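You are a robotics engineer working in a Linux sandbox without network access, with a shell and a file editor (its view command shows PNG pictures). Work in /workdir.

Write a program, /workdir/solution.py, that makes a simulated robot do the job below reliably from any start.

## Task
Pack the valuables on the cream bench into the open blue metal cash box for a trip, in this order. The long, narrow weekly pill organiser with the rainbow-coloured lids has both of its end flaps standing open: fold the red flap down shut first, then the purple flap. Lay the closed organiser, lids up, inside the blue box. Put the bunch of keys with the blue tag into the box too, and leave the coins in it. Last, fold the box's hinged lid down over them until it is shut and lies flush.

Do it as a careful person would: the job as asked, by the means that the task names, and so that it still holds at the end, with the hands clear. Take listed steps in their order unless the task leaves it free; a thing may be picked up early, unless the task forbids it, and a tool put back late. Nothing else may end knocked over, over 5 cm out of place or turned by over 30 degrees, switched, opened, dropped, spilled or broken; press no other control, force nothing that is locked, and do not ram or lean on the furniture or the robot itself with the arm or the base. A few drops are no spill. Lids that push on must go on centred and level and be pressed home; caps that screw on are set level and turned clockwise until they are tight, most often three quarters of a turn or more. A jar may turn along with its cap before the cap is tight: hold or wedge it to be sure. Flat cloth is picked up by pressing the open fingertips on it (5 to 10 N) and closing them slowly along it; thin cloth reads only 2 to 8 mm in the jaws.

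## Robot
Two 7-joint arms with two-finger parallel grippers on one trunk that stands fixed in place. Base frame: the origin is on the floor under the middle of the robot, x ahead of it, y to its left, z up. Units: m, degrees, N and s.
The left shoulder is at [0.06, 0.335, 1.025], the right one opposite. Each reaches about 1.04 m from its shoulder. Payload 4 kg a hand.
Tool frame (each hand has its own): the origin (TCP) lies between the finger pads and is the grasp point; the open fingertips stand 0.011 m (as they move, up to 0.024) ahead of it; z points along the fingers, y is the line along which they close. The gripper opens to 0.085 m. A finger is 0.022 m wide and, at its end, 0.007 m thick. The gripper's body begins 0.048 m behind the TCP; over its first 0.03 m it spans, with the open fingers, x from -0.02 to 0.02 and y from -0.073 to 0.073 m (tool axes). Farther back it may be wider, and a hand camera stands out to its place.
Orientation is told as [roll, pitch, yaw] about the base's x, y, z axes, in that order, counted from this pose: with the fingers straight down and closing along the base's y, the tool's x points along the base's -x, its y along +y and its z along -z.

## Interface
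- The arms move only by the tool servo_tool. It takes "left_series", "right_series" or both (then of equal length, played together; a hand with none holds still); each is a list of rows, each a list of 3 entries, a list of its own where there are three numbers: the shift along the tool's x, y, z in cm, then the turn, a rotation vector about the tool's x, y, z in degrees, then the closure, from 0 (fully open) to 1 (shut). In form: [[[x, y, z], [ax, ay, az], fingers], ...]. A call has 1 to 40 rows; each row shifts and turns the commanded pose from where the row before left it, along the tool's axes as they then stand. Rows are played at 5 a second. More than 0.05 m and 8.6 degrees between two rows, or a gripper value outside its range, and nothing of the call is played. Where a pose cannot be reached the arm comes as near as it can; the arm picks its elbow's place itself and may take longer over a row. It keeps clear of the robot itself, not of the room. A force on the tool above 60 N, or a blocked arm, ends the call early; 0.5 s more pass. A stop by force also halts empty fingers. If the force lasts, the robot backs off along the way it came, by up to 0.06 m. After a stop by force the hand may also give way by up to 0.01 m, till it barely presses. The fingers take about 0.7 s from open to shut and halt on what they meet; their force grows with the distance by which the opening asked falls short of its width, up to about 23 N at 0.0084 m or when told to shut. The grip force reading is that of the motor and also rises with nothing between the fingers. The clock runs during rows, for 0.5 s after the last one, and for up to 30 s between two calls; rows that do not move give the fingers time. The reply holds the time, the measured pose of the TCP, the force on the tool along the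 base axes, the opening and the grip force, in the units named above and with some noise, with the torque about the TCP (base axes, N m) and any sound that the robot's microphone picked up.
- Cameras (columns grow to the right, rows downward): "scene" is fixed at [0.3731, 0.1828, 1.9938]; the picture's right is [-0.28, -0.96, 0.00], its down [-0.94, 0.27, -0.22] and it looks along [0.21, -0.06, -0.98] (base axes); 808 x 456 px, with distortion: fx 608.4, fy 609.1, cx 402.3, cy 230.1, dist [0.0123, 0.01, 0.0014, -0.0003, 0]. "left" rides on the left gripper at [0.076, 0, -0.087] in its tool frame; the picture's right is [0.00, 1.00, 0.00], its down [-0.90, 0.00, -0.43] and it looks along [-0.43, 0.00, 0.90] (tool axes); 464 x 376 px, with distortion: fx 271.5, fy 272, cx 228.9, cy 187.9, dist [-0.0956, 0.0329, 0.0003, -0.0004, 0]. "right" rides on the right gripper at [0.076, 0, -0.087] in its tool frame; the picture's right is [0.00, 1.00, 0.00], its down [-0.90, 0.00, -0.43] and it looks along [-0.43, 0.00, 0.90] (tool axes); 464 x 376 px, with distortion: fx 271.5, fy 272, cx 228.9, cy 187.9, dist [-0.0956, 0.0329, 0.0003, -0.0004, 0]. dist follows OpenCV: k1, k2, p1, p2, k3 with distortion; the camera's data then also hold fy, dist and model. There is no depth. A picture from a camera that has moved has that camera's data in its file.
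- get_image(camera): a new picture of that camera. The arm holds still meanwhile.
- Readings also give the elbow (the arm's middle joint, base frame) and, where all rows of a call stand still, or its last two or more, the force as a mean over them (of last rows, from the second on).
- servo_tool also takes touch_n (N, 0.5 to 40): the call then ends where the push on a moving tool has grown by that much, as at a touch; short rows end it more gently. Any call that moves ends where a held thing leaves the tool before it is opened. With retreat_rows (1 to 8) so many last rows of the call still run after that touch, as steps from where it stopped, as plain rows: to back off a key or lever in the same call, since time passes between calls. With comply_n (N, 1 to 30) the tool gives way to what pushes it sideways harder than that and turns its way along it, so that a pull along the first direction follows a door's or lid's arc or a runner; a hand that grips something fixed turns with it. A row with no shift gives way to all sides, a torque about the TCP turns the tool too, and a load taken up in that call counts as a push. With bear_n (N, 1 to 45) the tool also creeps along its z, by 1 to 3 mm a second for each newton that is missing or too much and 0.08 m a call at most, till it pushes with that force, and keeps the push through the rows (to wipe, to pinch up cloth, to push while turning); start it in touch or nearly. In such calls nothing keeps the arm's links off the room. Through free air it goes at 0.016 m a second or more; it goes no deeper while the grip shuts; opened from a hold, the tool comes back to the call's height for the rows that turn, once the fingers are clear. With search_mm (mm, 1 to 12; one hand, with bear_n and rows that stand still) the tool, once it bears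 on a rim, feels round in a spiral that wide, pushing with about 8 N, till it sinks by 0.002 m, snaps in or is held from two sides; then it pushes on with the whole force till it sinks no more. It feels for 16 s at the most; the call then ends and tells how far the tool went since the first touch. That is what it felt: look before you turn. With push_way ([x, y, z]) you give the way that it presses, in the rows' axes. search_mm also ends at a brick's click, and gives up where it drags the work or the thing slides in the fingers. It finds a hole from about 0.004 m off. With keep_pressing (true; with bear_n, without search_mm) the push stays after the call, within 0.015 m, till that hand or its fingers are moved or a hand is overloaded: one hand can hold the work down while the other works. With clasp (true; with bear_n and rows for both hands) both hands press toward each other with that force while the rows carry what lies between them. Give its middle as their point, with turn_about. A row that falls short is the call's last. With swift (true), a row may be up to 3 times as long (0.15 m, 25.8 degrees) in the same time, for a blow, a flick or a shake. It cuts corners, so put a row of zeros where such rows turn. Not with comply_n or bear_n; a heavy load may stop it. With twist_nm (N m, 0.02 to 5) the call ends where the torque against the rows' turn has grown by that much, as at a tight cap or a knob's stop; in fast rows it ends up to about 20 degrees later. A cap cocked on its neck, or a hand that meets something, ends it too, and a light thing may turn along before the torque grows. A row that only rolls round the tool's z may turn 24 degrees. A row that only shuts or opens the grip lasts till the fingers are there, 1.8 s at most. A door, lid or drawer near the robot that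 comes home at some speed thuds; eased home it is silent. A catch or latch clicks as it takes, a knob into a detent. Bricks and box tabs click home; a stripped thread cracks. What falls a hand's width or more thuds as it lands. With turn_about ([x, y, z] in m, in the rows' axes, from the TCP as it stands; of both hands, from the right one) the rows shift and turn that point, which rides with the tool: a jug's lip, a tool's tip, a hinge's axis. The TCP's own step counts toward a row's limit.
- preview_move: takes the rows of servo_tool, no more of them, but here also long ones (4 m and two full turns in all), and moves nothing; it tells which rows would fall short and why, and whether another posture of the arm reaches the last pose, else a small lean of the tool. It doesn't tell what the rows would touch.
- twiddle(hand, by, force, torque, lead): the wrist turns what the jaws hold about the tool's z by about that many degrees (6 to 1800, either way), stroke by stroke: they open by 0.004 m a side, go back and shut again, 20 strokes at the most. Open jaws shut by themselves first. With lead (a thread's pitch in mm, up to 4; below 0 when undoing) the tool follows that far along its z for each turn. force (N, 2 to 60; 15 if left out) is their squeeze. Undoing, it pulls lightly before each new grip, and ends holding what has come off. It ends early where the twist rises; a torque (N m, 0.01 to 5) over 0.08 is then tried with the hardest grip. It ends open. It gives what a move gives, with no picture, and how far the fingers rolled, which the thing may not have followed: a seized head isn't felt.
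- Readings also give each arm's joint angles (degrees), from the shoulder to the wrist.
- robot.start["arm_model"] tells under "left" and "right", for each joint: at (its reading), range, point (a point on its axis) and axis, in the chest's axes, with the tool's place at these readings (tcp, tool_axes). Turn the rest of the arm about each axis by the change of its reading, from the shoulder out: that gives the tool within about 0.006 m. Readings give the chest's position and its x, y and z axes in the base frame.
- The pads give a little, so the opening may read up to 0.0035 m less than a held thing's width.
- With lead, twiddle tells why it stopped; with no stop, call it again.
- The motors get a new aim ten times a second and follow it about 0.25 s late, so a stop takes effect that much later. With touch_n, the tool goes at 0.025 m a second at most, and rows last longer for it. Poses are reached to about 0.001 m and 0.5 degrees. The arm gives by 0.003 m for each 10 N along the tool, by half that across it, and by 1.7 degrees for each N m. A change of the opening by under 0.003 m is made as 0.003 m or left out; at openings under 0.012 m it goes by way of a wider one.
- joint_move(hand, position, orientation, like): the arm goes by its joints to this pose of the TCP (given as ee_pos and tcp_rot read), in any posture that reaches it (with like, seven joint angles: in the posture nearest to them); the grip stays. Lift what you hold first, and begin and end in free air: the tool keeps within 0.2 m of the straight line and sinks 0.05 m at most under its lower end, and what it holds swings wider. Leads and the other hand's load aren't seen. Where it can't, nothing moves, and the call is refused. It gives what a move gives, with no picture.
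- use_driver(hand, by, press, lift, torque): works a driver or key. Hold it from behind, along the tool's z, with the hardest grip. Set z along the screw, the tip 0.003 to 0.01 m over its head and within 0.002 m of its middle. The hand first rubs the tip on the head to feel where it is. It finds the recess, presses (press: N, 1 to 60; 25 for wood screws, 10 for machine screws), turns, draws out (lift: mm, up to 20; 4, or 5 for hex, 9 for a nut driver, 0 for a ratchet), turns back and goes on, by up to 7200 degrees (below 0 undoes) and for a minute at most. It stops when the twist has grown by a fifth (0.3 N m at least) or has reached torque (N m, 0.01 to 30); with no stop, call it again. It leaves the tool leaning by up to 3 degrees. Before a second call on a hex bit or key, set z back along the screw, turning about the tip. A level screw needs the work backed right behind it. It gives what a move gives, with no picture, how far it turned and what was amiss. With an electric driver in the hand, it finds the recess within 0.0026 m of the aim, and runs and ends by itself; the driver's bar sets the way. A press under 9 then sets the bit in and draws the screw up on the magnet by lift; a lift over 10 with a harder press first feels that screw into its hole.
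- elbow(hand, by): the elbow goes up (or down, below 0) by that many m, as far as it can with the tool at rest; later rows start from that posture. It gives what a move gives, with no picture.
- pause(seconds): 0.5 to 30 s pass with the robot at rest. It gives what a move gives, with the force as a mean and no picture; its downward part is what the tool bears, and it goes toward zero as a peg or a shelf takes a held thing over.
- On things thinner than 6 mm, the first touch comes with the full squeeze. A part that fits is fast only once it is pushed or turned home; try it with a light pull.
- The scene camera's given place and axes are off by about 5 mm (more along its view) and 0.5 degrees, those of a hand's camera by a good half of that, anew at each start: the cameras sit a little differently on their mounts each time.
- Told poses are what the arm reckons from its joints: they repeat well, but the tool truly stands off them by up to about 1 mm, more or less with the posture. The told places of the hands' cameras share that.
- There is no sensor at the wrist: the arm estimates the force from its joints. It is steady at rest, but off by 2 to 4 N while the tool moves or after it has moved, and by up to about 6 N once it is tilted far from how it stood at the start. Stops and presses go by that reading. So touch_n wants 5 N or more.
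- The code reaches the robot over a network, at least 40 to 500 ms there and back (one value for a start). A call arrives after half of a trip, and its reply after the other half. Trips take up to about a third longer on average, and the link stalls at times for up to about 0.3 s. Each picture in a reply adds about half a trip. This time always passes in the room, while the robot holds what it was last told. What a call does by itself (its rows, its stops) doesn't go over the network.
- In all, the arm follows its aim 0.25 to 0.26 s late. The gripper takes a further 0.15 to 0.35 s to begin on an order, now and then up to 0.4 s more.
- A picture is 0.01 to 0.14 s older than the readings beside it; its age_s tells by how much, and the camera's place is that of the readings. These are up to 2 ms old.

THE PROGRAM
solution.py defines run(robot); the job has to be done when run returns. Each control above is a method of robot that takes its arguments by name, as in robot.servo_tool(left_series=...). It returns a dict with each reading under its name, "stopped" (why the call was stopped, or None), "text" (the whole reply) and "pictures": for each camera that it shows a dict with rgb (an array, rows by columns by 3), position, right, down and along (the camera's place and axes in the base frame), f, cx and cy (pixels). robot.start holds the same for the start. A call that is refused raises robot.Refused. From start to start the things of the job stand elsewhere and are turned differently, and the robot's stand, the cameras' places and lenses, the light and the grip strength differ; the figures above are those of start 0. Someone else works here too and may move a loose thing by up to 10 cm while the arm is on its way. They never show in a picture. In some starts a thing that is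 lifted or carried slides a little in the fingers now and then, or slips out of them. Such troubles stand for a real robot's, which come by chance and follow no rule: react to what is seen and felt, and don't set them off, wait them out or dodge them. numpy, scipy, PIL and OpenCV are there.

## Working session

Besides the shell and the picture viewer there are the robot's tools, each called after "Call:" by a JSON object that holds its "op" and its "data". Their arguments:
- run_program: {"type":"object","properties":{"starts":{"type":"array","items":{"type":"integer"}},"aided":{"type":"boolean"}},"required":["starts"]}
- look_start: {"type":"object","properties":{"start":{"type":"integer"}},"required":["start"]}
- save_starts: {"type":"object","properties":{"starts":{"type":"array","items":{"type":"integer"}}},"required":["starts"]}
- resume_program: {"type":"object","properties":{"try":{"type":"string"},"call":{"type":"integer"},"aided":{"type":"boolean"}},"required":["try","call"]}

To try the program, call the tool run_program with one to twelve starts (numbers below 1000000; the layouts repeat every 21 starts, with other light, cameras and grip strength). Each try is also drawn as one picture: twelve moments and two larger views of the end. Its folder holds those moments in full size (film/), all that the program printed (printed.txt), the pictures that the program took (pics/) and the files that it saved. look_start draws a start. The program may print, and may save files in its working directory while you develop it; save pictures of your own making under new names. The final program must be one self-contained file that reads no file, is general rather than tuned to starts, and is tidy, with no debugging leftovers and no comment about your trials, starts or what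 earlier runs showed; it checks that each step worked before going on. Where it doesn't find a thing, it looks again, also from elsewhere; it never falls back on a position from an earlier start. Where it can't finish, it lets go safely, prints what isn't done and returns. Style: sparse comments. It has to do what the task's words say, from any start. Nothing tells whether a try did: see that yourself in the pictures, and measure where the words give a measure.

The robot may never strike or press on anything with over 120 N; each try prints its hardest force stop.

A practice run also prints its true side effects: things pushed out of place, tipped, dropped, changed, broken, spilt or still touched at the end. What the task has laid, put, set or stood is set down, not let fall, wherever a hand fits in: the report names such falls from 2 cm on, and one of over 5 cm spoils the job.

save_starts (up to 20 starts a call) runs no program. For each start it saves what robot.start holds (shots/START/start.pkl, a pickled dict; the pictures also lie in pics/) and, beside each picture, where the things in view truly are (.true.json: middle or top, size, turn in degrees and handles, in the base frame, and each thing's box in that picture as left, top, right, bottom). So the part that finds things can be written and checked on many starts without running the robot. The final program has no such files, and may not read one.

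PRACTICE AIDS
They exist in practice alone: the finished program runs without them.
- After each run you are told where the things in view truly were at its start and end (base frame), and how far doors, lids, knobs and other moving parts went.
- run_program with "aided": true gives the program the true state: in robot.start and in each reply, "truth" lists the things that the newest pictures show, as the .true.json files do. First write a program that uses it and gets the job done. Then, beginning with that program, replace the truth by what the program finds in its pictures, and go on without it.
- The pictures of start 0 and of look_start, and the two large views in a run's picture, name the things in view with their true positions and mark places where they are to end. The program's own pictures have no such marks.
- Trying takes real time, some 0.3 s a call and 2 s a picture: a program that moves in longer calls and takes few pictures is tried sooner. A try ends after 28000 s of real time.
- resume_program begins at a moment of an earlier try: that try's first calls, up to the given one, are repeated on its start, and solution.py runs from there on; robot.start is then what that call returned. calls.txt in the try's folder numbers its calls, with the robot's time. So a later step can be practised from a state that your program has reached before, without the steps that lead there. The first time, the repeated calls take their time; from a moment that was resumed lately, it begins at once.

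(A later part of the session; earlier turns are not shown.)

Call:
{"op": "run_program", "data": {"starts": [3,4,6,7,8,9], "aided": true}}

```text
start 3: the program ran to its end; ended at 239 s after 99 calls; force stops 0; side effects: none; picture: runs/019_start3/film.png
truly, at the start (base frame, m): monday lid of the pill box middle [0.81, 0.467, 0.858], turned to 110.0 degrees (shut 0.0, open 110.0); sunday lid of the pill box middle [0.67, 0.357, 0.858], turned to 110.0 degrees (shut 0.0, open 110.0); weekly pill box middle [0.723, 0.433, 0.821], turned -142.0 degrees; cash box top [0.717, -0.05, 0.814], turned -89.0 degrees; bunch of keys middle [0.714, -0.382, 0.813], turned -84.0 degrees; cash box lid middle [0.847, -0.047, 0.944], turned to 105.0 degrees (shut 0.0, open 105.0)
truly, at the end (base frame, m): monday lid of the pill box middle [0.703, -0.137, 0.84], turned to -0.0 degrees (shut 0.0, open 110.0); sunday lid of the pill box middle [0.701, 0.041, 0.84], turned to -0.0 degrees (shut 0.0, open 110.0); weekly pill box middle [0.698, -0.048, 0.827], turned 91.0 degrees; cash box top [0.717, -0.05, 0.814], turned -89.0 degrees; bunch of keys middle [0.711, -0.385, 0.813], turned -82.0 degrees; cash box lid middle [0.714, -0.05, 0.886], turned to -0.0 degrees (shut 0.0, open 105.0)
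truly, parts that move: monday lid of the pill box turns from 0 (shut) to 110 (open) degrees: 110 at the start, -0 to 110 on the way, -0 at the end; sunday lid of the pill box turns from 0 (shut) to 110 (open) degrees: 110 at the start, -0 to 110 on the way, -0 at the end; cash box lid turns from 0 (shut) to 105 (open) degrees: 105 at the start, -0 to 105 on the way, -0 at the end; saturday lid of the pill box turns from 0 (shut) to 110 (open) degrees: -0 at the start, -0 to -0 on the way, -0 at the end; thursday lid of the pill box turns from 0 (shut) to 110 (open) degrees: -0 at the start, -0 to -0 on the way, -0 at the end; wednesday lid of the pill box turns from 0 (shut) to 110 (open) degrees: -0 at the start, -0 to -0 on the way, -0 at the end; friday lid of the pill box turns from 0 (shut) to 110 (open) degrees: -0 at the start, -0 to -0 on the way, -0 at the end; tuesday lid of the pill box turns from 0 (shut) to 110 (open) degrees: -0 at the start, -0 to -0 on the way, -0 at the end
While putting the keys into the box: the right hand did not arrive (stopped in row 5 (right hand): the held thing left the tool; the commanded pose is now the measured one).
The box is packed and shut.

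start 4: the program ran to its end; ended at 250 s after 110 calls; force stops 0; side effects: none; picture: runs/019_start4/film.png
truly, at the start (base frame, m): monday lid of the pill box middle [0.715, 0.529, 0.858], turned to 110.0 degrees (shut 0.0, open 110.0); sunday lid of the pill box middle [0.548, 0.466, 0.858], turned to 110.0 degrees (shut 0.0, open 110.0); weekly pill box middle [0.622, 0.523, 0.821], turned -159.0 degrees; cash box top [0.626, 0.007, 0.814], turned 103.0 degrees; bunch of keys middle [0.737, -0.461, 0.813], turned -106.0 degrees; cash box lid middle [0.499, -0.022, 0.944], turned to 105.0 degrees (shut 0.0, open 105.0); cash box middle [0.626, 0.007, 0.836], turned 103.0 degrees; coin middle [0.618, -0.026, 0.815], turned 13.0 degrees; coin middle [0.611, 0.004, 0.815], turned 13.0 degrees; coin middle [0.605, 0.033, 0.815], turned 13.0 degrees; coin middle [0.647, -0.019, 0.815], turned 13.0 degrees; coin middle [0.641, 0.01, 0.815], turned 13.0 degrees; coin middle [0.634, 0.039, 0.815], turned 13.0 degrees; pestle middle [0.82, 0.01, 0.89], turned -90.0 degrees; saturday lid of the pill box middle [0.565, 0.506, 0.834], turned to -0.0 degrees (shut 0.0, open 110.0); chilli middle [0.801, -0.08, 0.815], turned -80.0 degrees
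truly, at the end (base frame, m): monday lid of the pill box middle [0.624, 0.098, 0.84], turned to -0.0 degrees (shut 0.0, open 110.0); sunday lid of the pill box middle [0.663, -0.076, 0.84], turned to -0.0 degrees (shut 0.0, open 110.0); weekly pill box middle [0.647, 0.012, 0.827], turned -77.0 degrees; cash box top [0.626, 0.007, 0.814], turned 103.0 degrees; cash box lid middle [0.628, 0.007, 0.886], turned to -0.0 degrees (shut 0.0, open 105.0)
truly, parts that move: monday lid of the pill box turns from 0 (shut) to 110 (open) degrees: 110 at the start, -0 to 110 on the way, -0 at the end; sunday lid of the pill box turns from 0 (shut) to 110 (open) degrees: 110 at the start, -0 to 110 on the way, -0 at the end; cash box lid turns from 0 (shut) to 105 (open) degrees: 105 at the start, -0 to 105 on the way, -0 at the end; saturday lid of the pill box turns from 0 (shut) to 110 (open) degrees: -0 at the start, -0 to -0 on the way, -0 at the end; friday lid of the pill box turns from 0 (shut) to 110 (open) degrees: -0 at the start, -0 to -0 on the way, -0 at the end; thursday lid of the pill box turns from 0 (shut) to 110 (open) degrees: -0 at the start, -0 to -0 on the way, -0 at the end; wednesday lid of the pill box turns from 0 (shut) to 110 (open) degrees: -0 at the start, -0 to -0 on the way, -0 at the end; tuesday lid of the pill box turns from 0 (shut) to 110 (open) degrees: -0 at the start, -0 to -0 on the way, -0 at the end
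While putting the keys into the box: the fingers did not close on it.
The box is packed and shut.

start 6: the program ran to its end; ended at 197 s after 90 calls; force stops 0; side effects: none; picture: runs/019_start6/film.png
truly, at the start (base frame, m): monday lid of the pill box middle [0.618, 0.366, 0.858], turned to 110.0 degrees (shut 0.0, open 110.0); sunday lid of the pill box middle [0.65, 0.541, 0.858], turned to 110.0 degrees (shut 0.0, open 110.0); weekly pill box middle [0.66, 0.449, 0.821], turned 80.0 degrees; cash box top [0.634, 0.027, 0.814], turned -63.0 degrees; bunch of keys middle [0.693, -0.483, 0.813], turned -150.0 degrees; cash box lid middle [0.75, 0.085, 0.944], turned to 105.0 degrees (shut 0.0, open 105.0); coin middle [0.607, 0.047, 0.815], turned -153.0 degrees; coin middle [0.621, 0.02, 0.815], turned -153.0 degrees; cash box middle [0.634, 0.027, 0.836], turned -63.0 degrees; coin middle [0.634, -0.007, 0.815], turned -153.0 degrees; coin middle [0.634, 0.06, 0.815], turned -153.0 degrees; tuesday lid of the pill box middle [0.653, 0.39, 0.834], turned to -0.0 degrees (shut 0.0, open 110.0); coin middle [0.647, 0.034, 0.815], turned -153.0 degrees; coin middle [0.661, 0.007, 0.815], turned -153.0 degrees; wednesday lid of the pill box middle [0.659, 0.419, 0.834], turned to -0.0 degrees (shut 0.0, open 110.0)
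truly, at the end (base frame, m): monday lid of the pill box middle [0.657, -0.06, 0.84], turned to -0.0 degrees (shut 0.0, open 110.0); sunday lid of the pill box middle [0.578, 0.1, 0.84], turned to -0.0 degrees (shut 0.0, open 110.0); weekly pill box middle [0.614, 0.019, 0.827], turned 116.0 degrees; cash box top [0.634, 0.027, 0.814], turned -63.0 degrees; cash box lid middle [0.632, 0.026, 0.886], turned to -0.0 degrees (shut 0.0, open 105.0)
truly, parts that move: monday lid of the pill box turns from 0 (shut) to 110 (open) degrees: 110 at the start, -0 to 110 on the way, -0 at the end; sunday lid of the pill box turns from 0 (shut) to 110 (open) degrees: 110 at the start, -0 to 110 on the way, -0 at the end; cash box lid turns from 0 (shut) to 105 (open) degrees: 105 at the start, -0 to 105 on the way, -0 at the end; tuesday lid of the pill box turns from 0 (shut) to 110 (open) degrees: -0 at the start, -0 to -0 on the way, -0 at the end; wednesday lid of the pill box turns from 0 (shut) to 110 (open) degrees: -0 at the start, -0 to -0 on the way, -0 at the end; thursday lid of the pill box turns from 0 (shut) to 110 (open) degrees: -0 at the start, -0 to -0 on the way, -0 at the end; friday lid of the pill box turns from 0 (shut) to 110 (open) degrees: -0 at the start, -0 to -0 on the way, -0 at the end; saturday lid of the pill box turns from 0 (shut) to 110 (open) degrees: -0 at the start, -0 to -0 on the way, -0 at the end
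The box is packed and shut.

start 7: the program ran to its end; ended at 183 s after 85 calls; force stops 0; side effects: none; picture: runs/019_start7/film.png
truly, at the start (base frame, m): monday lid of the pill box middle [0.574, 0.403, 0.858], turned to 110.0 degrees (shut 0.0, open 110.0); sunday lid of the pill box middle [0.638, 0.569, 0.858], turned to 110.0 degrees (shut 0.0, open 110.0); weekly pill box middle [0.631, 0.476, 0.821], turned 69.0 degrees; cash box top [0.656, 0.025, 0.814], turned 82.0 degrees; bunch of keys middle [0.697, -0.315, 0.813], turned 63.0 degrees; cash box lid middle [0.527, 0.042, 0.944], turned to 105.0 degrees (shut 0.0, open 105.0); coin middle [0.637, -0.003, 0.815], turned -8.0 degrees; cash box middle [0.656, 0.025, 0.836], turned 82.0 degrees; coin middle [0.641, 0.027, 0.815], turned -8.0 degrees; coin middle [0.645, 0.057, 0.815], turned -8.0 degrees; coin middle [0.667, -0.007, 0.815], turned -8.0 degrees; coin middle [0.671, 0.023, 0.815], turned -8.0 degrees; coin middle [0.675, 0.053, 0.815], turned -8.0 degrees
truly, at the end (base frame, m): monday lid of the pill box middle [0.661, -0.065, 0.84], turned to -0.0 degrees (shut 0.0, open 110.0); sunday lid of the pill box middle [0.686, 0.112, 0.84], turned to -0.0 degrees (shut 0.0, open 110.0); weekly pill box middle [0.669, 0.024, 0.827], turned 82.0 degrees; cash box top [0.656, 0.025, 0.814], turned 82.0 degrees; bunch of keys middle [0.601, -0.008, 0.817], turned -81.0 degrees; cash box lid middle [0.658, 0.025, 0.886], turned to -0.0 degrees (shut 0.0, open 105.0)
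truly, parts that move: monday lid of the pill box turns from 0 (shut) to 110 (open) degrees: 110 at the start, -0 to 110 on the way, -0 at the end; sunday lid of the pill box turns from 0 (shut) to 110 (open) degrees: 110 at the start, -0 to 110 on the way, -0 at the end; cash box lid turns from 0 (shut) to 105 (open) degrees: 105 at the start, -0 to 105 on the way, -0 at the end; tuesday lid of the pill box turns from 0 (shut) to 110 (open) degrees: -0 at the start, -0 to -0 on the way, -0 at the end; wednesday lid of the pill box turns from 0 (shut) to 110 (open) degrees: -0 at the start, -0 to -0 on the way, -0 at the end; thursday lid of the pill box turns from 0 (shut) to 110 (open) degrees: -0 at the start, -0 to -0 on the way, -0 at the end; friday lid of the pill box turns from 0 (shut) to 110 (open) degrees: -0 at the start, -0 to -0 on the way, -0 at the end; saturday lid of the pill box turns from 0 (shut) to 110 (open) degrees: -0 at the start, -0 to -0 on the way, -0 at the end
The box is packed and shut.

start 8: the program ran to its end; ended at 212 s after 90 calls; force stops 0; side effects: none; picture: runs/019_start8/film.png
truly, at the start (base frame, m): monday lid of the pill box middle [0.754, 0.317, 0.858], turned to 110.0 degrees (shut 0.0, open 110.0); sunday lid of the pill box middle [0.76, 0.139, 0.858], turned to 110.0 degrees (shut 0.0, open 110.0); weekly pill box middle [0.73, 0.227, 0.821], turned -88.0 degrees; cash box top [0.627, -0.042, 0.814], turned 104.0 degrees; bunch of keys middle [0.709, -0.308, 0.813], turned 16.0 degrees; cash box lid middle [0.501, -0.073, 0.944], turned to 105.0 degrees (shut 0.0, open 105.0); coin middle [0.612, -0.046, 0.815], turned 14.0 degrees; coin middle [0.62, -0.075, 0.815], turned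 14.0 degrees; coin middle [0.605, -0.017, 0.815], turned 14.0 degrees; cash box middle [0.627, -0.042, 0.836], turned 104.0 degrees
truly, at the end (base frame, m): monday lid of the pill box middle [0.621, 0.048, 0.84], turned to -0.0 degrees (shut 0.0, open 110.0); sunday lid of the pill box middle [0.663, -0.125, 0.84], turned to -0.0 degrees (shut 0.0, open 110.0); weekly pill box middle [0.646, -0.038, 0.827], turned -76.0 degrees; cash box top [0.626, -0.043, 0.814], turned 103.0 degrees; bunch of keys middle [0.583, -0.05, 0.817], turned -76.0 degrees; cash box lid middle [0.628, -0.042, 0.886], turned to -0.0 degrees (shut 0.0, open 105.0)
truly, parts that move: monday lid of the pill box turns from 0 (shut) to 110 (open) degrees: 110 at the start, -0 to 110 on the way, -0 at the end; sunday lid of the pill box turns from 0 (shut) to 110 (open) degrees: 110 at the start, -0 to 110 on the way, -0 at the end; cash box lid turns from 0 (shut) to 105 (open) degrees: 105 at the start, -0 to 105 on the way, -0 at the end; wednesday lid of the pill box turns from 0 (shut) to 110 (open) degrees: -0 at the start, -0 to -0 on the way, -0 at the end; tuesday lid of the pill box turns from 0 (shut) to 110 (open) degrees: -0 at the start, -0 to -0 on the way, -0 at the end; thursday lid of the pill box turns from 0 (shut) to 110 (open) degrees: -0 at the start, -0 to -0 on the way, -0 at the end; friday lid of the pill box turns from 0 (shut) to 110 (open) degrees: -0 at the start, -0 to -0 on the way, -0 at the end; saturday lid of the pill box turns from 0 (shut) to 110 (open) degrees: -0 at the start, -0 to -0 on the way, -0 at the end
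The box is packed and shut.

start 9: the program ran to its end; ended at 0 s after 0 calls; force stops 0; side effects: none; picture: runs/019_start9/film.png
truly, at the start (base frame, m): monday lid of the pill box middle [0.644, 0.33, 0.858], turned to 110.0 degrees (shut 0.0, open 110.0); sunday lid of the pill box middle [0.688, 0.503, 0.858], turned to 110.0 degrees (shut 0.0, open 110.0); weekly pill box middle [0.692, 0.41, 0.821], turned 76.0 degrees; cash box top [0.631, -0.075, 0.814], turned -58.0 degrees; bunch of keys middle [0.6, -0.484, 0.813], turned -13.0 degrees; cash box lid middle [0.742, -0.006, 0.944], turned to 105.0 degrees (shut 0.0, open 105.0); coin middle [0.602, -0.057, 0.815], turned -148.0 degrees; coin middle [0.618, -0.083, 0.815], turned -148.0 degrees; cash box middle [0.631, -0.075, 0.836], turned -58.0 degrees; coin middle [0.628, -0.042, 0.815], turned -148.0 degrees; coin middle [0.634, -0.108, 0.815], turned -148.0 degrees; coin middle [0.644, -0.067, 0.815], turned -148.0 degrees; coin middle [0.66, -0.093, 0.815], turned -148.0 degrees
truly, at the end (base frame, m): monday lid of the pill box middle [0.644, 0.33, 0.858], turned to 110.0 degrees (shut 0.0, open 110.0); sunday lid of the pill box middle [0.688, 0.503, 0.858], turned to 110.0 degrees (shut 0.0, open 110.0); weekly pill box middle [0.692, 0.41, 0.821], turned 76.0 degrees; cash box top [0.631, -0.075, 0.814], turned -58.0 degrees; bunch of keys middle [0.6, -0.484, 0.813], turned -13.0 degrees; cash box lid middle [0.742, -0.006, 0.944], turned to 105.0 degrees (shut 0.0, open 105.0); coin middle [0.602, -0.057, 0.815], turned -148.0 degrees; coin middle [0.618, -0.083, 0.815], turned -148.0 degrees; cash box middle [0.631, -0.075, 0.836], turned -58.0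 degrees; coin middle [0.628, -0.042, 0.815], turned -148.0 degrees; coin middle [0.634, -0.108, 0.815], turned -148.0 degrees; coin middle [0.644, -0.067, 0.815], turned -148.0 degrees; coin middle [0.66, -0.093, 0.815], turned -148.0 degrees
truly, parts that move: monday lid of the pill box turns from 0 (shut) to 110 (open) degrees: 110 at the start, 110 to 110 on the way, 110 at the end; sunday lid of the pill box turns from 0 (shut) to 110 (open) degrees: 110 at the start, 110 to 110 on the way, 110 at the end; cash box lid turns from 0 (shut) to 105 (open) degrees: 105 at the start, 105 to 105 on the way, 105 at the end
While shutting the red flap: no free way for the left hand.
While shutting the red flap: no free way for the left hand.
While shutting the red flap: no free way for the left hand.
While shutting the red flap: no free way for the left hand.
While shutting the red flap: no free way for the left hand.
While shutting the red flap: no free way for the left hand.
While clearing the hands: no free way for the left hand.
Not done: shutting the red flap; shutting the purple flap; laying the organiser in the box; putting the keys into the box; shutting the box.
```

```bash
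cd /workdir && wc -l src/*.py && cat build.sh lg.sh
```

```text
  173 src/a_shapes.py
  397 src/b_see.py
  302 src/c_move.py
  126 src/d_plan.py
  333 src/e_job.py
  130 src/z_dev.py
 1461 total
#!/bin/sh
cd /workdir
cat src/a_*.py src/b_*.py src/c_*.py src/d_*.py src/e_*.py > solution.py
[ "$1" = dev ] && cat src/z_dev.py >> solution.py
python3 -c "import ast;ast.parse(open('solution.py').read())" && wc -l solution.py
#!/bin/sh
# lg.sh DIR FROM_PATTERN NLINES
sed -n "/$2/,\$p" runs/$1/log.txt | sed -E 's/ B\[[^ ]* [^ ]* [^ ]* [^ ]* t[0-9None]*//; s/ j \[[^]]*\]//; s/ \([0-9.]*s\)$//; s/stopped in row ([0-9]+) \([a-z]* hand\):/row\1/; s/ lid 0.0//; s/ tilt 0.0//' | grep -v "mount_error\|joint_move" | cut -c1-${4:-170} | head -${3:-60}
```

```bash
cd /workdir && cat src/a_shapes.py src/b_see.py
```

```text
"""Packs the pill organiser and the keys into the cash box and shuts the box."""
import itertools
from dataclasses import dataclass, replace
from functools import partial

import cv2
import numpy as np
from scipy import ndimage
from scipy.optimize import least_squares
from scipy.spatial.transform import Rotation

BENCH = 0.81
UP = np.array([0.0, 0.0, 1.0])
FINGERS_DOWN = np.diag([-1.0, 1.0, -1.0])
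CAMERA = np.array([0.076, 0.0, -0.087])
OPEN = 0.085

# Organiser frame: origin under its middle, x from the red to the purple end, hinges at +y.
CELL = 0.0297
FLAP_HINGE = np.array([0.0, 0.020, 0.025])
FLAP_OPEN = 110.0
LID_COLOURS = ("red", "orange", "yellow", "green", "teal", "sky", "purple")
ORGANISER_GRIP = 0.048

# Box frame: origin under its middle, x along its long side, hinge at +y.
BOX_HALF = np.array([0.125, 0.084])
BOX_RIM = 0.053
BOX_FLOOR = 0.004
COIN_TOP = 0.006
BOX_HINGE = np.array([0.0, 0.086, 0.054])
LID_DEPTH = 0.028
LID_OPEN = 105.0

# Keys frame: origin under their middle, x from the ring to the blades.
KEY_HEADS = [(-0.020, 0.011), (-0.007, 0.0215), (-0.001, 0.019), (0.006, 0.007),
             (0.006, -0.007), (0.0, -0.018), (-0.005, -0.0215), (-0.020, -0.012)]
KEY_PIVOT = np.array([-0.021, 0.0])
KEY_FAN = (-31.0, 0.0, 31.0)
KEYS_LENGTH = 0.070

# Hue, its spread and the least saturation.
COLOURS = {"red": (0, 14, 0.3), "orange": (27, 12, 0.35), "yellow": (50, 12, 0.33),
           "green": (122, 30, 0.2), "teal": (175, 20, 0.2), "sky": (209, 14, 0.3),
           "purple": (275, 28, 0.17), "blue": (222, 22, 0.2)}


def turn(axis, degrees):
    axis = np.asarray(axis, float)
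    return Rotation.from_rotvec(axis / np.linalg.norm(axis) * np.radians(degrees)).as_matrix()


def spin(degrees):
    c, s = np.cos(np.radians(degrees)), np.sin(np.radians(degrees))
    return np.array([[c, -s, 0.0], [s, c, 0.0], [0.0, 0.0, 1.0]])


def heading(vector):
    return float(np.degrees(np.arctan2(vector[1], vector[0])))


def wrap(degrees):
    return (degrees + 180.0) % 360.0 - 180.0


def angle_between(a, b):
    return float(np.degrees(np.arccos(np.clip((np.trace(a.T @ b) - 1) / 2, -1, 1))))


@dataclass(frozen=True)
class Frame:
    p: np.ndarray
    R: np.ndarray

    @staticmethod
    def flat(x, y, yaw, z=BENCH):
        return Frame(np.array([x, y, z], float), spin(yaw))

    def __call__(self, points):
        return np.asarray(points, float) @ self.R.T + self.p

    def __matmul__(self, other):
        return Frame(self(other.p), self.R @ other.R)

    def local(self, points):
        return (np.asarray(points, float) - self.p) @ self.R

    def inverse(self):
        return Frame(-self.p @ self.R, self.R.T)

    def shifted(self, by):
        return Frame(self.p + by, self.R)

    def near(self, other, metres, degrees):
        return np.linalg.norm(self.p - other.p) < metres and angle_between(self.R, other.R) < degrees

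    @property
    def yaw(self):
        return heading(self.R[:, 0])

    @property
    def tilt(self):
        return float(np.degrees(np.arccos(np.clip(self.R[2, 2], -1, 1))))


def hinged(pivot, degrees):
    """Frame of a lid that is opened about a hinge along x; the lid extends along its -y."""
    c, s = np.cos(np.radians(degrees)), np.sin(np.radians(degrees))
    return Frame(pivot, np.array([[1.0, 0.0, 0.0], [0.0, c, s], [0.0, -s, c]]))


def corners(xs, ys, zs):
    return np.array(list(itertools.product(xs, ys, zs)), float)


def rounded(levels, radius=0.008):
    """Vertices of the box's rounded outline at each (height, inset)."""
    points = []
    for (z, inset), a in itertools.product(levels, np.radians([0, 45, 90])):
        corner = BOX_HALF - radius + (radius - inset) * np.array([np.cos(a), np.sin(a)])
        points += [(sx * corner[0], sy * corner[1], z) for sx in (-1, 1) for sy in (-1, 1)]
    return np.array(points)


BASE_SHAPE = rounded([(0.0, 0.005), (0.006, 0.0), (BOX_RIM, 0.0)])
LID_SHAPE = rounded([(0.0, 0.0), (LID_DEPTH - 0.010, 0.0), (LID_DEPTH - 0.002, 0.007)]) - [0, BOX_HINGE[1], 0]
FLAP_SHAPE = corners((-0.014, 0.014), (-0.048, 0.0), (-0.002, 0.0005))


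def box_parts(lid_angle):
    return [("blue", BASE_SHAPE), ("blue", hinged(BOX_HINGE, lid_angle)(LID_SHAPE))]


def flap_frame(cell, degrees):
    return hinged(FLAP_HINGE + [(cell - 3) * CELL, 0, 0], degrees)


def organiser_parts(cells):
    return [(LID_COLOURS[i], flap_frame(i, 0.0)(FLAP_SHAPE)) for i in cells]


def tip_ahead(width):
    """How far the fingertips stand ahead of the TCP at this opening."""
    return np.sqrt(0.05715 ** 2 - (width / 2 - 0.0055) ** 2) - 0.0326


def fingertips(width):
    return corners((-0.011, 0.011), (-width / 2 - 0.007, width / 2 + 0.007), (tip_ahead(width),))


def finger_balls(width):
    tip, half = tip_ahead(width), width / 2
    balls = []
    for side in (-1, 1):
        for x in (-0.005, 0.005):
            balls.append((x, side * (half + 0.004), tip - 0.005, 0.0055))
            balls += [(x, side * (half + 0.007), tip - back, 0.007) for back in (0.013, 0.023, 0.033)]
        knuckle = np.array([side * (half + 0.018), tip - 0.054])
        root = np.array([side * (0.050 + 0.06 * width), -0.072 - 0.15 * width])
        balls += [(0.0, *(knuckle + t * (root - knuckle)), 0.016) for t in (0.0, 0.33, 0.67, 1.0)]
        balls.append((0.0, side * (half + 0.006), tip - 0.047, 0.012))
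    return np.array(balls + [(0.0, y, -0.07, 0.022) for y in (-0.02, 0.0, 0.02)])


WRIST_BALLS = np.array(
    [(0.0, 0.0, -back, 0.041) for back in (0.11, 0.14, 0.17, 0.20, 0.235, 0.27)]
    + [(0.0, 0.0, -0.31, 0.055), (0.083, 0.0, -0.098, 0.024), (0.055, 0.0, -0.112, 0.014)]
    + [(-0.04, 0.0, -back, 0.02) for back in (0.09, 0.113)]
    + [(0.06, y, -0.147, 0.025) for y in (-0.028, 0.0, 0.028)])


def hand_balls(width):
    """Balls (x, y, z, radius) in the tool frame that cover the hand, its camera and the wrist."""
    return np.vstack([finger_balls(width), WRIST_BALLS])


class Grid:
    """Square cells on the bench's plane; rows run along x, columns along y."""

    def __init__(self, low, high, cell):
        self.low, self.cell = np.array(low, float), cell
        self.x, self.y = np.meshgrid(*(np.arange(a, b, cell) for a, b in zip(low, high)), indexing="ij")

    @staticmethod
    def around(point, reach, cell):
        return Grid(point[:2] - reach, point[:2] + reach, cell)

    def points(self, z):
        return np.stack([self.x, self.y, np.full_like(self.x, z)], -1)

    def place(self, index):
        return self.low + self.cell * np.asarray(index, float)


def work_area(cell):
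    return Grid((0.42, -0.8), (1.0, 0.8), cell)


class View:
    """One picture with its camera; `seen` is 0 where the hand's own fingers hide the room."""

    def __init__(self, picture, tool=None, width=None):
        self.camera = picture
        self.rgb = np.asarray(picture["rgb"], np.float32) / 255
        self.eye = np.asarray(picture["position"], float)
        self.axes = np.array([picture[k] for k in ("right", "down", "along")], float)
        self.hsv = cv2.cvtColor(cv2.GaussianBlur(self.rgb, (0, 0), 0.6), cv2.COLOR_RGB2HSV)
        self.seen = np.ones(self.rgb.shape[:2], np.float32)
        self.tints = {}
        if tool is not None:
            balls = finger_balls(width)
            centres = tool(balls[:, :3])
            sizes = picture["f"] * (balls[:, 3] + 0.002) / ((centres - self.eye) @ self.axes[2])
            for (u, v), size in zip(self.project(centres), sizes):
                cv2.circle(self.seen, (int(u), int(v)), int(size), 0.0, -1)

    def project(self, points):
        local = (np.asarray(points, float) - self.eye) @ self.axes.T
        depth = np.maximum(local[..., 2], 1e-3)
        x, y = np.clip(local[..., 0] / depth, -2, 2), np.clip(local[..., 1] / depth, -2, 2)
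        k1, k2, p1, p2, k3 = self.camera.get("dist", np.zeros(5))
        r = x * x + y * y
        gain = np.maximum(1 + r * (k1 + r * (k2 + r * k3)), 0.6)
        u = x * gain + 2 * p1 * x * y + p2 * (r + 2 * x * x)
        v = y * gain + p1 * (r + 2 * y * y) + 2 * p2 * x * y
        c = self.camera
        return np.stack([c["cx"] + c["f"] * u, c["cy"] + c.get("fy", c["f"]) * v], -1)

    def on_level(self, pixel, z):
        c = self.camera
        ray = np.array([(pixel[0] - c["cx"]) / c["f"], (pixel[1] - c["cy"]) / c["f"], 1.0]) @ self.axes
        return self.eye + ray * (z - self.eye[2]) / ray[2]

    def pixels_per_metre(self, point):
        return self.camera["f"] / np.linalg.norm(point - self.eye)

    def tint(self, colour):
        if colour not in self.tints:
            hue, spread, least = COLOURS[colour]
            h, s, v = cv2.split(self.hsv)
            match = np.clip(1.4 * np.exp(-(wrap(h - hue) / spread) ** 2), 0, 1)
            self.tints[colour] = match * np.clip((s - least) / 0.2, 0, 1) * np.clip((v - 0.05) / 0.05, 0, 1)
        return self.tints[colour]

    @staticmethod
    def sample(image, pixels):
        pixels = np.asarray(pixels, np.float32)
        rows = pixels if pixels.ndim == 3 else pixels[None]
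        values = cv2.remap(image, rows[..., 0], rows[..., 1], cv2.INTER_LINEAR)
        return values if pixels.ndim == 3 else values[0]

    def read(self, image, points):
        return self.sample(image, self.project(points))

    def silhouette(self, frame, parts):
        mask = np.zeros(self.seen.shape, np.uint8)
        for _, shape in parts:
            hull = cv2.convexHull(self.project(frame(shape)).astype(np.float32))
            cv2.fillConvexPoly(mask, np.round(hull).astype(np.int32), 1)
        return mask

    def outline(self, vertices, count):
        """Points on the contour of a convex body as (first vertex, second vertex, share between them)."""
        rays = vertices - self.eye
        ahead = rays.mean(0) / np.linalg.norm(rays.mean(0))
        across = np.cross(self.axes[1], ahead)
        flat = np.stack([rays @ across, rays @ np.cross(ahead, across)], -1)
        flat /= np.maximum(rays @ ahead, 0.01)[:, None]
        first = cv2.convexHull(flat.astype(np.float32), returnPoints=False)[:, 0]
        second = np.roll(first, -1)
        ends = np.concatenate([[0], np.cumsum(np.linalg.norm(flat[second] - flat[first], axis=1))])
        stops = (np.arange(count) + 0.5) / count * ends[-1]
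        side = np.searchsorted(ends, stops) - 1
        return first[side], second[side], ((stops - ends[side]) / np.diff(ends)[side])[:, None]


def find_edges(view, frame, parts, reach, count):
    """Seeks the edge of each part's colour across its expected contour, `reach` metres either way."""
    found, sought = [], 0
    for index, (colour, shape) in enumerate(parts):
        vertices = frame(shape)
        first, second, share = view.outline(vertices, count)
        points = vertices[first] + share * (vertices[second] - vertices[first])
        pixels = view.project(points)
        along = view.project(points + 0.01 * (vertices[second] - vertices[first])) - pixels
        normals = np.stack([along[:, 1], -along[:, 0]], -1) / (np.linalg.norm(along, axis=1)[:, None] + 1e-9)
        span = int(np.clip(reach * view.pixels_per_metre(vertices.mean(0)), 2, 40)) + 2
        steps = np.arange(-span, span + 0.1, 0.5)
        lines = pixels[:, None] + steps[None, :, None] * normals[:, None]
        usable = view.sample(view.seen, lines).min(1) > 0.9
        twins = [part for i, part in enumerate(parts) if i != index and part[0] == colour]
        if twins:
            covered = view.silhouette(frame, twins)
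            usable &= view.sample(covered, pixels[:, None] + normals[:, None] * [[0], [2], [5]]).max(1) == 0
        profile = view.sample(view.tint(colour), lines)
        drop = (profile[:, :-8] + profile[:, 1:-7] + profile[:, 2:-6]
                - profile[:, 6:-2] - profile[:, 7:-1] - profile[:, 8:]) / 3
        steps = steps[4:-4]
        best = np.argmax(drop * (1 - 0.3 * (steps / span) ** 2), 1)
        colours = view.sample(view.rgb, lines)
        change = np.linalg.norm(colours[:, 5:-3] - colours[:, 3:-5], axis=2)
        weight = change ** 2 * (np.abs(steps - steps[best][:, None] - 0.5) <= 2) + 1e-9
        bloom = 0.5 if colour == "blue" else 0.0
        targets = pixels + normals * ((weight @ steps) / weight.sum(1) + bloom)[:, None]
        good = usable & (drop[np.arange(count), best] > 0.3)
        found.append((first[good], second[good], share[good], targets[good], normals[good]))
        sought += usable.sum()
    return found, sought


@dataclass(frozen=True)
class Sighting:
    frame: Frame
    quality: float
    lid: float = 0.0


LYING = (0.05, 0.05, 1e-5, 1e-4, 1e-4, 0.5, 1e-2)
PROPPED = (0.05, 0.05, 0.01, 0.2, 0.2, 0.5, 1e-2)


def fit(view, guess, parts_at, freedom, reaches, count):
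    """Fits pose and lid angle to the picture; `freedom` is the spread allowed to each of the seven."""
    def posed(values):
        change = values * freedom
        frame = Frame(guess.frame.p + change[:3], Rotation.from_rotvec(change[3:6]).as_matrix() @ guess.frame.R)
        return frame, guess.lid + change[6]

    def misses(values):
        frame, lid = posed(values)
        rows = []
        for (_, shape), (first, second, share, targets, normals) in zip(parts_at(lid), edges):
            points = frame(shape[first] + share * (shape[second] - shape[first]))
            rows.append(((view.project(points) - targets) * normals).sum(1))
        return np.concatenate(rows)

    values, scale = np.zeros(7), view.pixels_per_metre(guess.frame.p)
    for reach in reaches:
        frame, lid = posed(values)
        edges, sought = find_edges(view, frame, parts_at(lid), reach, count)
        if sum(len(e[0]) for e in edges) < 15:
            return replace(guess, quality=0.0)
        values = least_squares(lambda v: np.concatenate([misses(v), 0.7 * v]), values, loss="cauchy",
                               f_scale=max(0.7, 0.25 * reach * scale), max_nfev=15).x
    frame, lid = posed(values)
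    agreeing = np.sum(np.abs(misses(values)) < max(1.3, 0.0018 * scale))
    return Sighting(frame, float(agreeing / max(sought, 60)), lid)


def fit_organiser(view, frame, cells=range(1, 6), freedom=LYING):
    parts = organiser_parts(cells)
    return fit(view, Sighting(frame, 0.0), lambda _: parts, freedom, (0.012, 0.007, 0.004, 0.003), 28)


def fit_box(view, guess, lid_freedom=0.01):
    """The height is left a little free to take up the camera's own error, then put back on the bench."""
    slack = 0.008 * np.linalg.norm(guess.frame.p - view.eye)
    freedom = (0.05, 0.05, slack, 1e-4, 1e-4, 0.5, lid_freedom)
    box = fit(view, guess, box_parts, freedom, (0.02, 0.012, 0.006, 0.004), 110)
    return replace(box, frame=Frame.flat(*box.frame.p[:2], box.frame.yaw))


def mount_error(view, tool, width):
    """How far a hand's camera sits off its told place (tool axes), from where it shows the open pads."""
    edge = np.array([(0.0097, 0.006, 0), (0.0097, 0, 0), (-0.0097, 0, 0), (-0.0097, 0, -0.028)])
    edge += [0, width / 2 - 0.0007, tip_ahead(width) - 0.0018]
    points, normals = [], []
    for side, (a, b) in itertools.product((-1, 1), zip(edge, edge[1:])):
        line = np.linspace(a, b, 14)[1:-1] * [1, side, 1]
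        u, v = np.diff(view.project(tool(line[[0, -1]])), axis=0)[0]
        points.append(line)
        normals.append(np.tile(side * np.array([-v, u]) / np.hypot(u, v), (len(line), 1)))
    points, normals, error = np.vstack(points), np.vstack(normals), np.zeros(3)
    for reach, gap in ((0.011, 2.5), (0.003, 1.5), (0.0008, 1.0)):
        errors = error + corners(*[np.linspace(-reach, reach, 15)] * 3)
        pixels = view.project(tool(points - errors[:, None]))
        pad, room = (view.sample(view.rgb, pixels + sign * gap * normals) for sign in (-1, 1))
        dark_grey = np.clip(1 - np.ptp(pad, axis=2) / 0.3, 0, 1) * np.clip(1.5 - pad.max(2) / 0.5, 0, 1)
        contrast = np.sqrt(np.linalg.norm(room - pad, axis=2)) * dark_grey
        error = errors[np.argmax(contrast.mean(1))]
    return error, contrast.mean(1).max()


def row_of_lids(view, z):
    """The likeliest place on one level for the five middle lids in their order of colours."""
    grid = work_area(0.003)
    pixels = view.project(grid.points(z))
    maps = [cv2.blur(view.sample(view.tint(colour), pixels), (9, 9)) for colour in LID_COLOURS[1:6]]
    maps = [np.sqrt(cv2.GaussianBlur(m, (0, 0), 2).clip(0)) for m in maps]
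    best = (0.0, None)
    for yaw in range(0, 360, 5):
        step = spin(yaw)[:2, 0] * CELL / grid.cell
        votes = np.sort([ndimage.shift(m, np.round((2 - i) * step), order=0) for i, m in enumerate(maps)], 0)
        score = (votes.sum(0) + votes[1] - votes[4]) / 5
        index = np.unravel_index(np.argmax(score), score.shape)
        if score[index] > best[0]:
            centre = grid.place(index) + 0.004 * spin(yaw)[:2, 1]
            best = (float(score[index]), Frame.flat(*centre, yaw, z - FLAP_HINGE[2]))
    return best


def best_of(sightings, least):
    return max((s for s in sightings if s is not None and s.quality > least), key=lambda s: s.quality, default=None)


def find_organiser(view, floor=BENCH):
    score, frame = row_of_lids(view, floor + FLAP_HINGE[2])
    asides = (0.0, -0.009, 0.009) if score > 0.35 else ()
    return best_of((fit_organiser(view, frame.shifted(aside * frame.R[:, 1])) for aside in asides), 0.5)


def find_propped_organiser(view):
    """Finds the organiser where it leans on the box or lies across it."""
    guesses = [row_of_lids(view, BENCH + height + FLAP_HINGE[2])[1] for height in (0.025, 0.05)]
    tilted = [guess @ Frame(np.zeros(3), turn((0, 1, 0), pitch)) for guess in guesses if guess for pitch in (-18, 0, 18)]
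    rough = [fit_organiser(view, frame, freedom=PROPPED).frame for frame in tilted]
    return best_of((fit_organiser(view, frame, freedom=PROPPED) for frame in rough), 0.6)


def flap_angle(view, frame, cell):
    """The angle at which an end flap best covers the patch of its colour, or None where it is not seen."""
    angles = (0, 35, 70, FLAP_OPEN)
    masks = np.array([view.silhouette(frame @ flap_frame(cell, a), [(None, FLAP_SHAPE)]) * view.seen > 0 for a in angles])
    coloured = (view.tint(LID_COLOURS[cell]) > 0.3) & masks.any(0)
    overlap = (masks & coloured).sum((1, 2)) / ((masks | coloured).sum((1, 2)) + 20)
    return angles[int(np.argmax(overlap))] if overlap.max() > 0.35 else None


def find_box(view):
    blue = ((view.tint("blue") > 0.5) & (view.seen > 0)).astype(np.uint8)
    count, labels, stats, centres = cv2.connectedComponentsWithStats(
        cv2.morphologyEx(blue, cv2.MORPH_CLOSE, np.ones((7, 7), np.uint8)))
    guesses = []
    for label in range(1, count):
        middle = view.on_level(centres[label], BENCH + 0.07)
        area = stats[label, cv2.CC_STAT_AREA] / view.pixels_per_metre(middle) ** 2
        if area < 0.015 or not (0.35 < middle[0] < 1.0 and abs(middle[1]) < 0.8):
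            continue
        blob = ndimage.binary_fill_holes(labels == label)
        for lid, yaw in itertools.product((LID_OPEN, 0.0), range(0, 360, 10)):
            frame, parts = Frame.flat(*middle[:2], yaw), box_parts(lid)
            for _ in range(2):
                m = cv2.moments(view.silhouette(frame, parts), True)
                drawn = np.array([m["m10"], m["m01"]]) / max(m["m00"], 1)
                frame = frame.shifted(middle - view.on_level(drawn, BENCH + 0.07))
            mask = view.silhouette(frame, parts) * view.seen > 0
            guesses.append(Sighting(frame, (mask & blob).sum() / (mask | blob).sum(), lid))
    guesses.sort(key=lambda g: -g.quality)
    return best_of((fit_box(view, guess) for guess in guesses[:5]), 0.5)


def box_has_moved(view, earlier, box):
    """A small shift shows in the fit, a large one as blue where an earlier view from this camera had none."""
    same = fit_box(view, box)
    was_blue = cv2.dilate((earlier.tint("blue") > 0.3).astype(np.uint8), np.ones((5, 5), np.uint8))
    around = view.silhouette(box.frame, [(None, corners((-0.24, 0.24), (-0.2, 0.26), (0.0, 0.2)))])
    fresh = ((view.tint("blue") > 0.6) & (around > was_blue)).sum() / view.pixels_per_metre(box.frame.p) ** 2
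    return fresh > 0.003 or (same.quality > 0.4 and not same.frame.near(box.frame, 0.012, 5))


def keys_pattern(yaw, cell):
    size, fine = 2 * int(0.052 / cell) + 1, 4
    image = np.zeros((size * fine, size * fine), np.float32)

    def spots(points):
        turned = np.asarray(points) @ spin(yaw)[:2, :2].T
        return np.round(turned[:, ::-1] / cell * fine + (size * fine - 1) / 2).astype(np.int32)

    ring = KEY_PIVOT + 0.0125 * np.array([spin(a)[:2, 0] for a in range(0, 360, 20)])
    cv2.polylines(image, [spots(ring)], True, 0.5, max(1, int(0.002 / cell * fine)))
    for angle in KEY_FAN:
        blade = np.array([(0.025, -0.004), (0.054, -0.0035), (0.054, 0.0035), (0.025, 0.004)])
        cv2.fillPoly(image, [spots(KEY_PIVOT + blade @ spin(angle)[:2, :2].T)], 0.7)
    cv2.fillPoly(image, [spots(KEY_HEADS)], 1.0)
    return cv2.resize(image, (size, size), interpolation=cv2.INTER_AREA)


def match_keys(marks, known, grid, yaws, floor, count):
    """The best places for the keys' pattern in a top view of marks, by weighted correlation."""
    def gather(image, kernel):
        return cv2.filter2D(image, -1, kernel, borderType=cv2.BORDER_CONSTANT)

    blur, scores = 0.0012 / grid.cell, []
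    marks = cv2.GaussianBlur(marks, (0, 0), blur)
    for yaw in yaws:
        pattern = cv2.GaussianBlur(keys_pattern(yaw, grid.cell), (0, 0), blur)
        near = (ndimage.distance_transform_edt(pattern < 0.2) * grid.cell < 0.014).astype(np.float32)
        n = gather(known, near) + 1e-3
        m, t = gather(known * marks, near), gather(known, pattern)
        shared = gather(known * marks, pattern) - m * t / n
        spread = ((gather(known * marks ** 2, near) - m * m / n + 0.01 * n)
                  * (gather(known, pattern ** 2) - t * t / n).clip(1e-3))
        scores.append(shared / np.sqrt(spread.clip(1e-6)) * np.clip((t / pattern.sum() - 0.4) / 0.4, 0, 1))
    which, score, found = np.argmax(scores, 0), np.max(scores, 0), []
    for _ in range(count):
        index = np.unravel_index(np.argmax(score), score.shape)
        x, y = grid.place(index)
        found.append(Sighting(Frame.flat(x, y, yaws[which[index]], floor), float(score[index])))
        score[np.hypot(grid.x - x, grid.y - y) < 0.06] = -1
    return found


def keys_on_bench(view, grid, hidden, yaws, count):
    pixels = view.project(grid.points(BENCH + 0.004))
    top = view.sample(view.rgb, pixels)
    known = (view.sample(view.seen * (1 - hidden), pixels) > 0.9).astype(np.float32)
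    small = cv2.resize(top, None, fx=grid.cell / 0.005, fy=grid.cell / 0.005, interpolation=cv2.INTER_AREA)
    ground = cv2.morphologyEx(cv2.medianBlur(small, 3), cv2.MORPH_CLOSE, np.ones((11, 11), np.uint8))
    ratio = top / (cv2.resize(ground, top.shape[1::-1]) + 0.02)
    hue, saturation, _ = cv2.split(cv2.cvtColor(top, cv2.COLOR_RGB2HSV))
    gaudy = np.clip((saturation - 0.45) / 0.15, 0, 1) * (np.abs(wrap(hue - 40)) > 18) * (np.abs(hue - 225) > 30)
    marks = np.clip((1 - ratio.min(2) - 0.1) / 0.45, 0, 1) * (1 - gaudy)
    return match_keys(marks.astype(np.float32), known, grid, yaws, BENCH, count)


def box_mask(view, box):
    if box is None:
        return np.zeros(view.seen.shape, np.float32)
    mask = view.silhouette(box.frame, box_parts(box.lid))
    margin = 2 * int(0.004 * view.pixels_per_metre(box.frame.p)) + 3
    return cv2.dilate(mask, np.ones((margin, margin), np.uint8)).astype(np.float32)


def search_keys(view, box, clutter):
    grid = Grid((clutter.line - 0.36, -0.8), (clutter.line + 0.05, 0.8), 0.0025)
    guesses = keys_on_bench(view, grid, box_mask(view, box), np.arange(0, 360, 15), 6)
    return [g.frame for g in guesses if g.quality > 0.6 and clutter.distance(g.frame.p) > 0.01]


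def find_keys(view, box, near):
    hidden = box_mask(view, box)
    rough = keys_on_bench(view, Grid.around(near, 0.17, 0.002), hidden, np.arange(0, 360, 10), 4)
    fine = [keys_on_bench(view, Grid.around(r.frame.p, 0.065, 0.001), hidden, r.frame.yaw + np.arange(-8, 9, 2), 1)[0]
            for r in rough if r.quality > max(0.6, rough[0].quality - 0.1)]
    return best_of(fine, 0.66)


def find_keys_in_box(view, box):
    grid = Grid.around(box.frame.p, 0.15, 0.002)
    points = grid.points(BENCH + COIN_TOP + 0.003)
    pixels = view.project(points)
    inside = (np.abs(box.frame.local(points)[..., :2]) < BOX_HALF - 0.005).all(-1)
    hue, saturation, _ = np.moveaxis(view.sample(view.hsv, pixels), -1, 0)
    known = inside & (view.sample(view.seen, pixels) > 0.9) & ~((saturation > 0.5) & (np.abs(hue - 225) > 25))
    marks = np.clip((0.5 - saturation) / 0.2, 0, 1)
    best = match_keys(marks.astype(np.float32), known.astype(np.float32), grid, np.arange(0, 360, 10),
                      BENCH + COIN_TOP, 1)[0]
    return best if best.quality > 0.5 else None


class Clutter:
    """Where other things stand: whatever is strongly coloured, and all behind the line where their row begins."""

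    def __init__(self, view, box, organiser):
        self.grid = grid = work_area(0.005)
        hidden = box_mask(view, box)
        if organiser is not None:
            hidden += view.silhouette(organiser, [(None, corners((-0.12, 0.12), (-0.04, 0.055), (0, 0.075)))])
        coloured = (view.hsv[..., 1] > 0.42) & (view.hsv[..., 2] > 0.15) & (hidden == 0)
        things = view.read(coloured.astype(np.float32), grid.points(BENCH + 0.02)) > 0.5
        things = ndimage.binary_opening(things & (grid.x > box.frame.p[0] - 0.03), np.ones((4, 4)))
        columns = things.any(0) & (np.abs(grid.y[0]) < 0.55)
        fronts = grid.x[np.argmax(things, 0), 0][columns]
        self.line = float(np.percentile(fronts, 20)) if columns.sum() > 10 else box.frame.p[0] + 0.15
        things |= grid.x > self.line
        self.field = grid.cell * (ndimage.distance_transform_edt(~things) - ndimage.distance_transform_edt(things))

    def distance(self, points):
        index = np.round((points[..., :2] - self.grid.low) / self.grid.cell).astype(int)
        index = np.clip(index, 0, np.array(self.field.shape) - 1)
        return self.field[index[..., 0], index[..., 1]]
```

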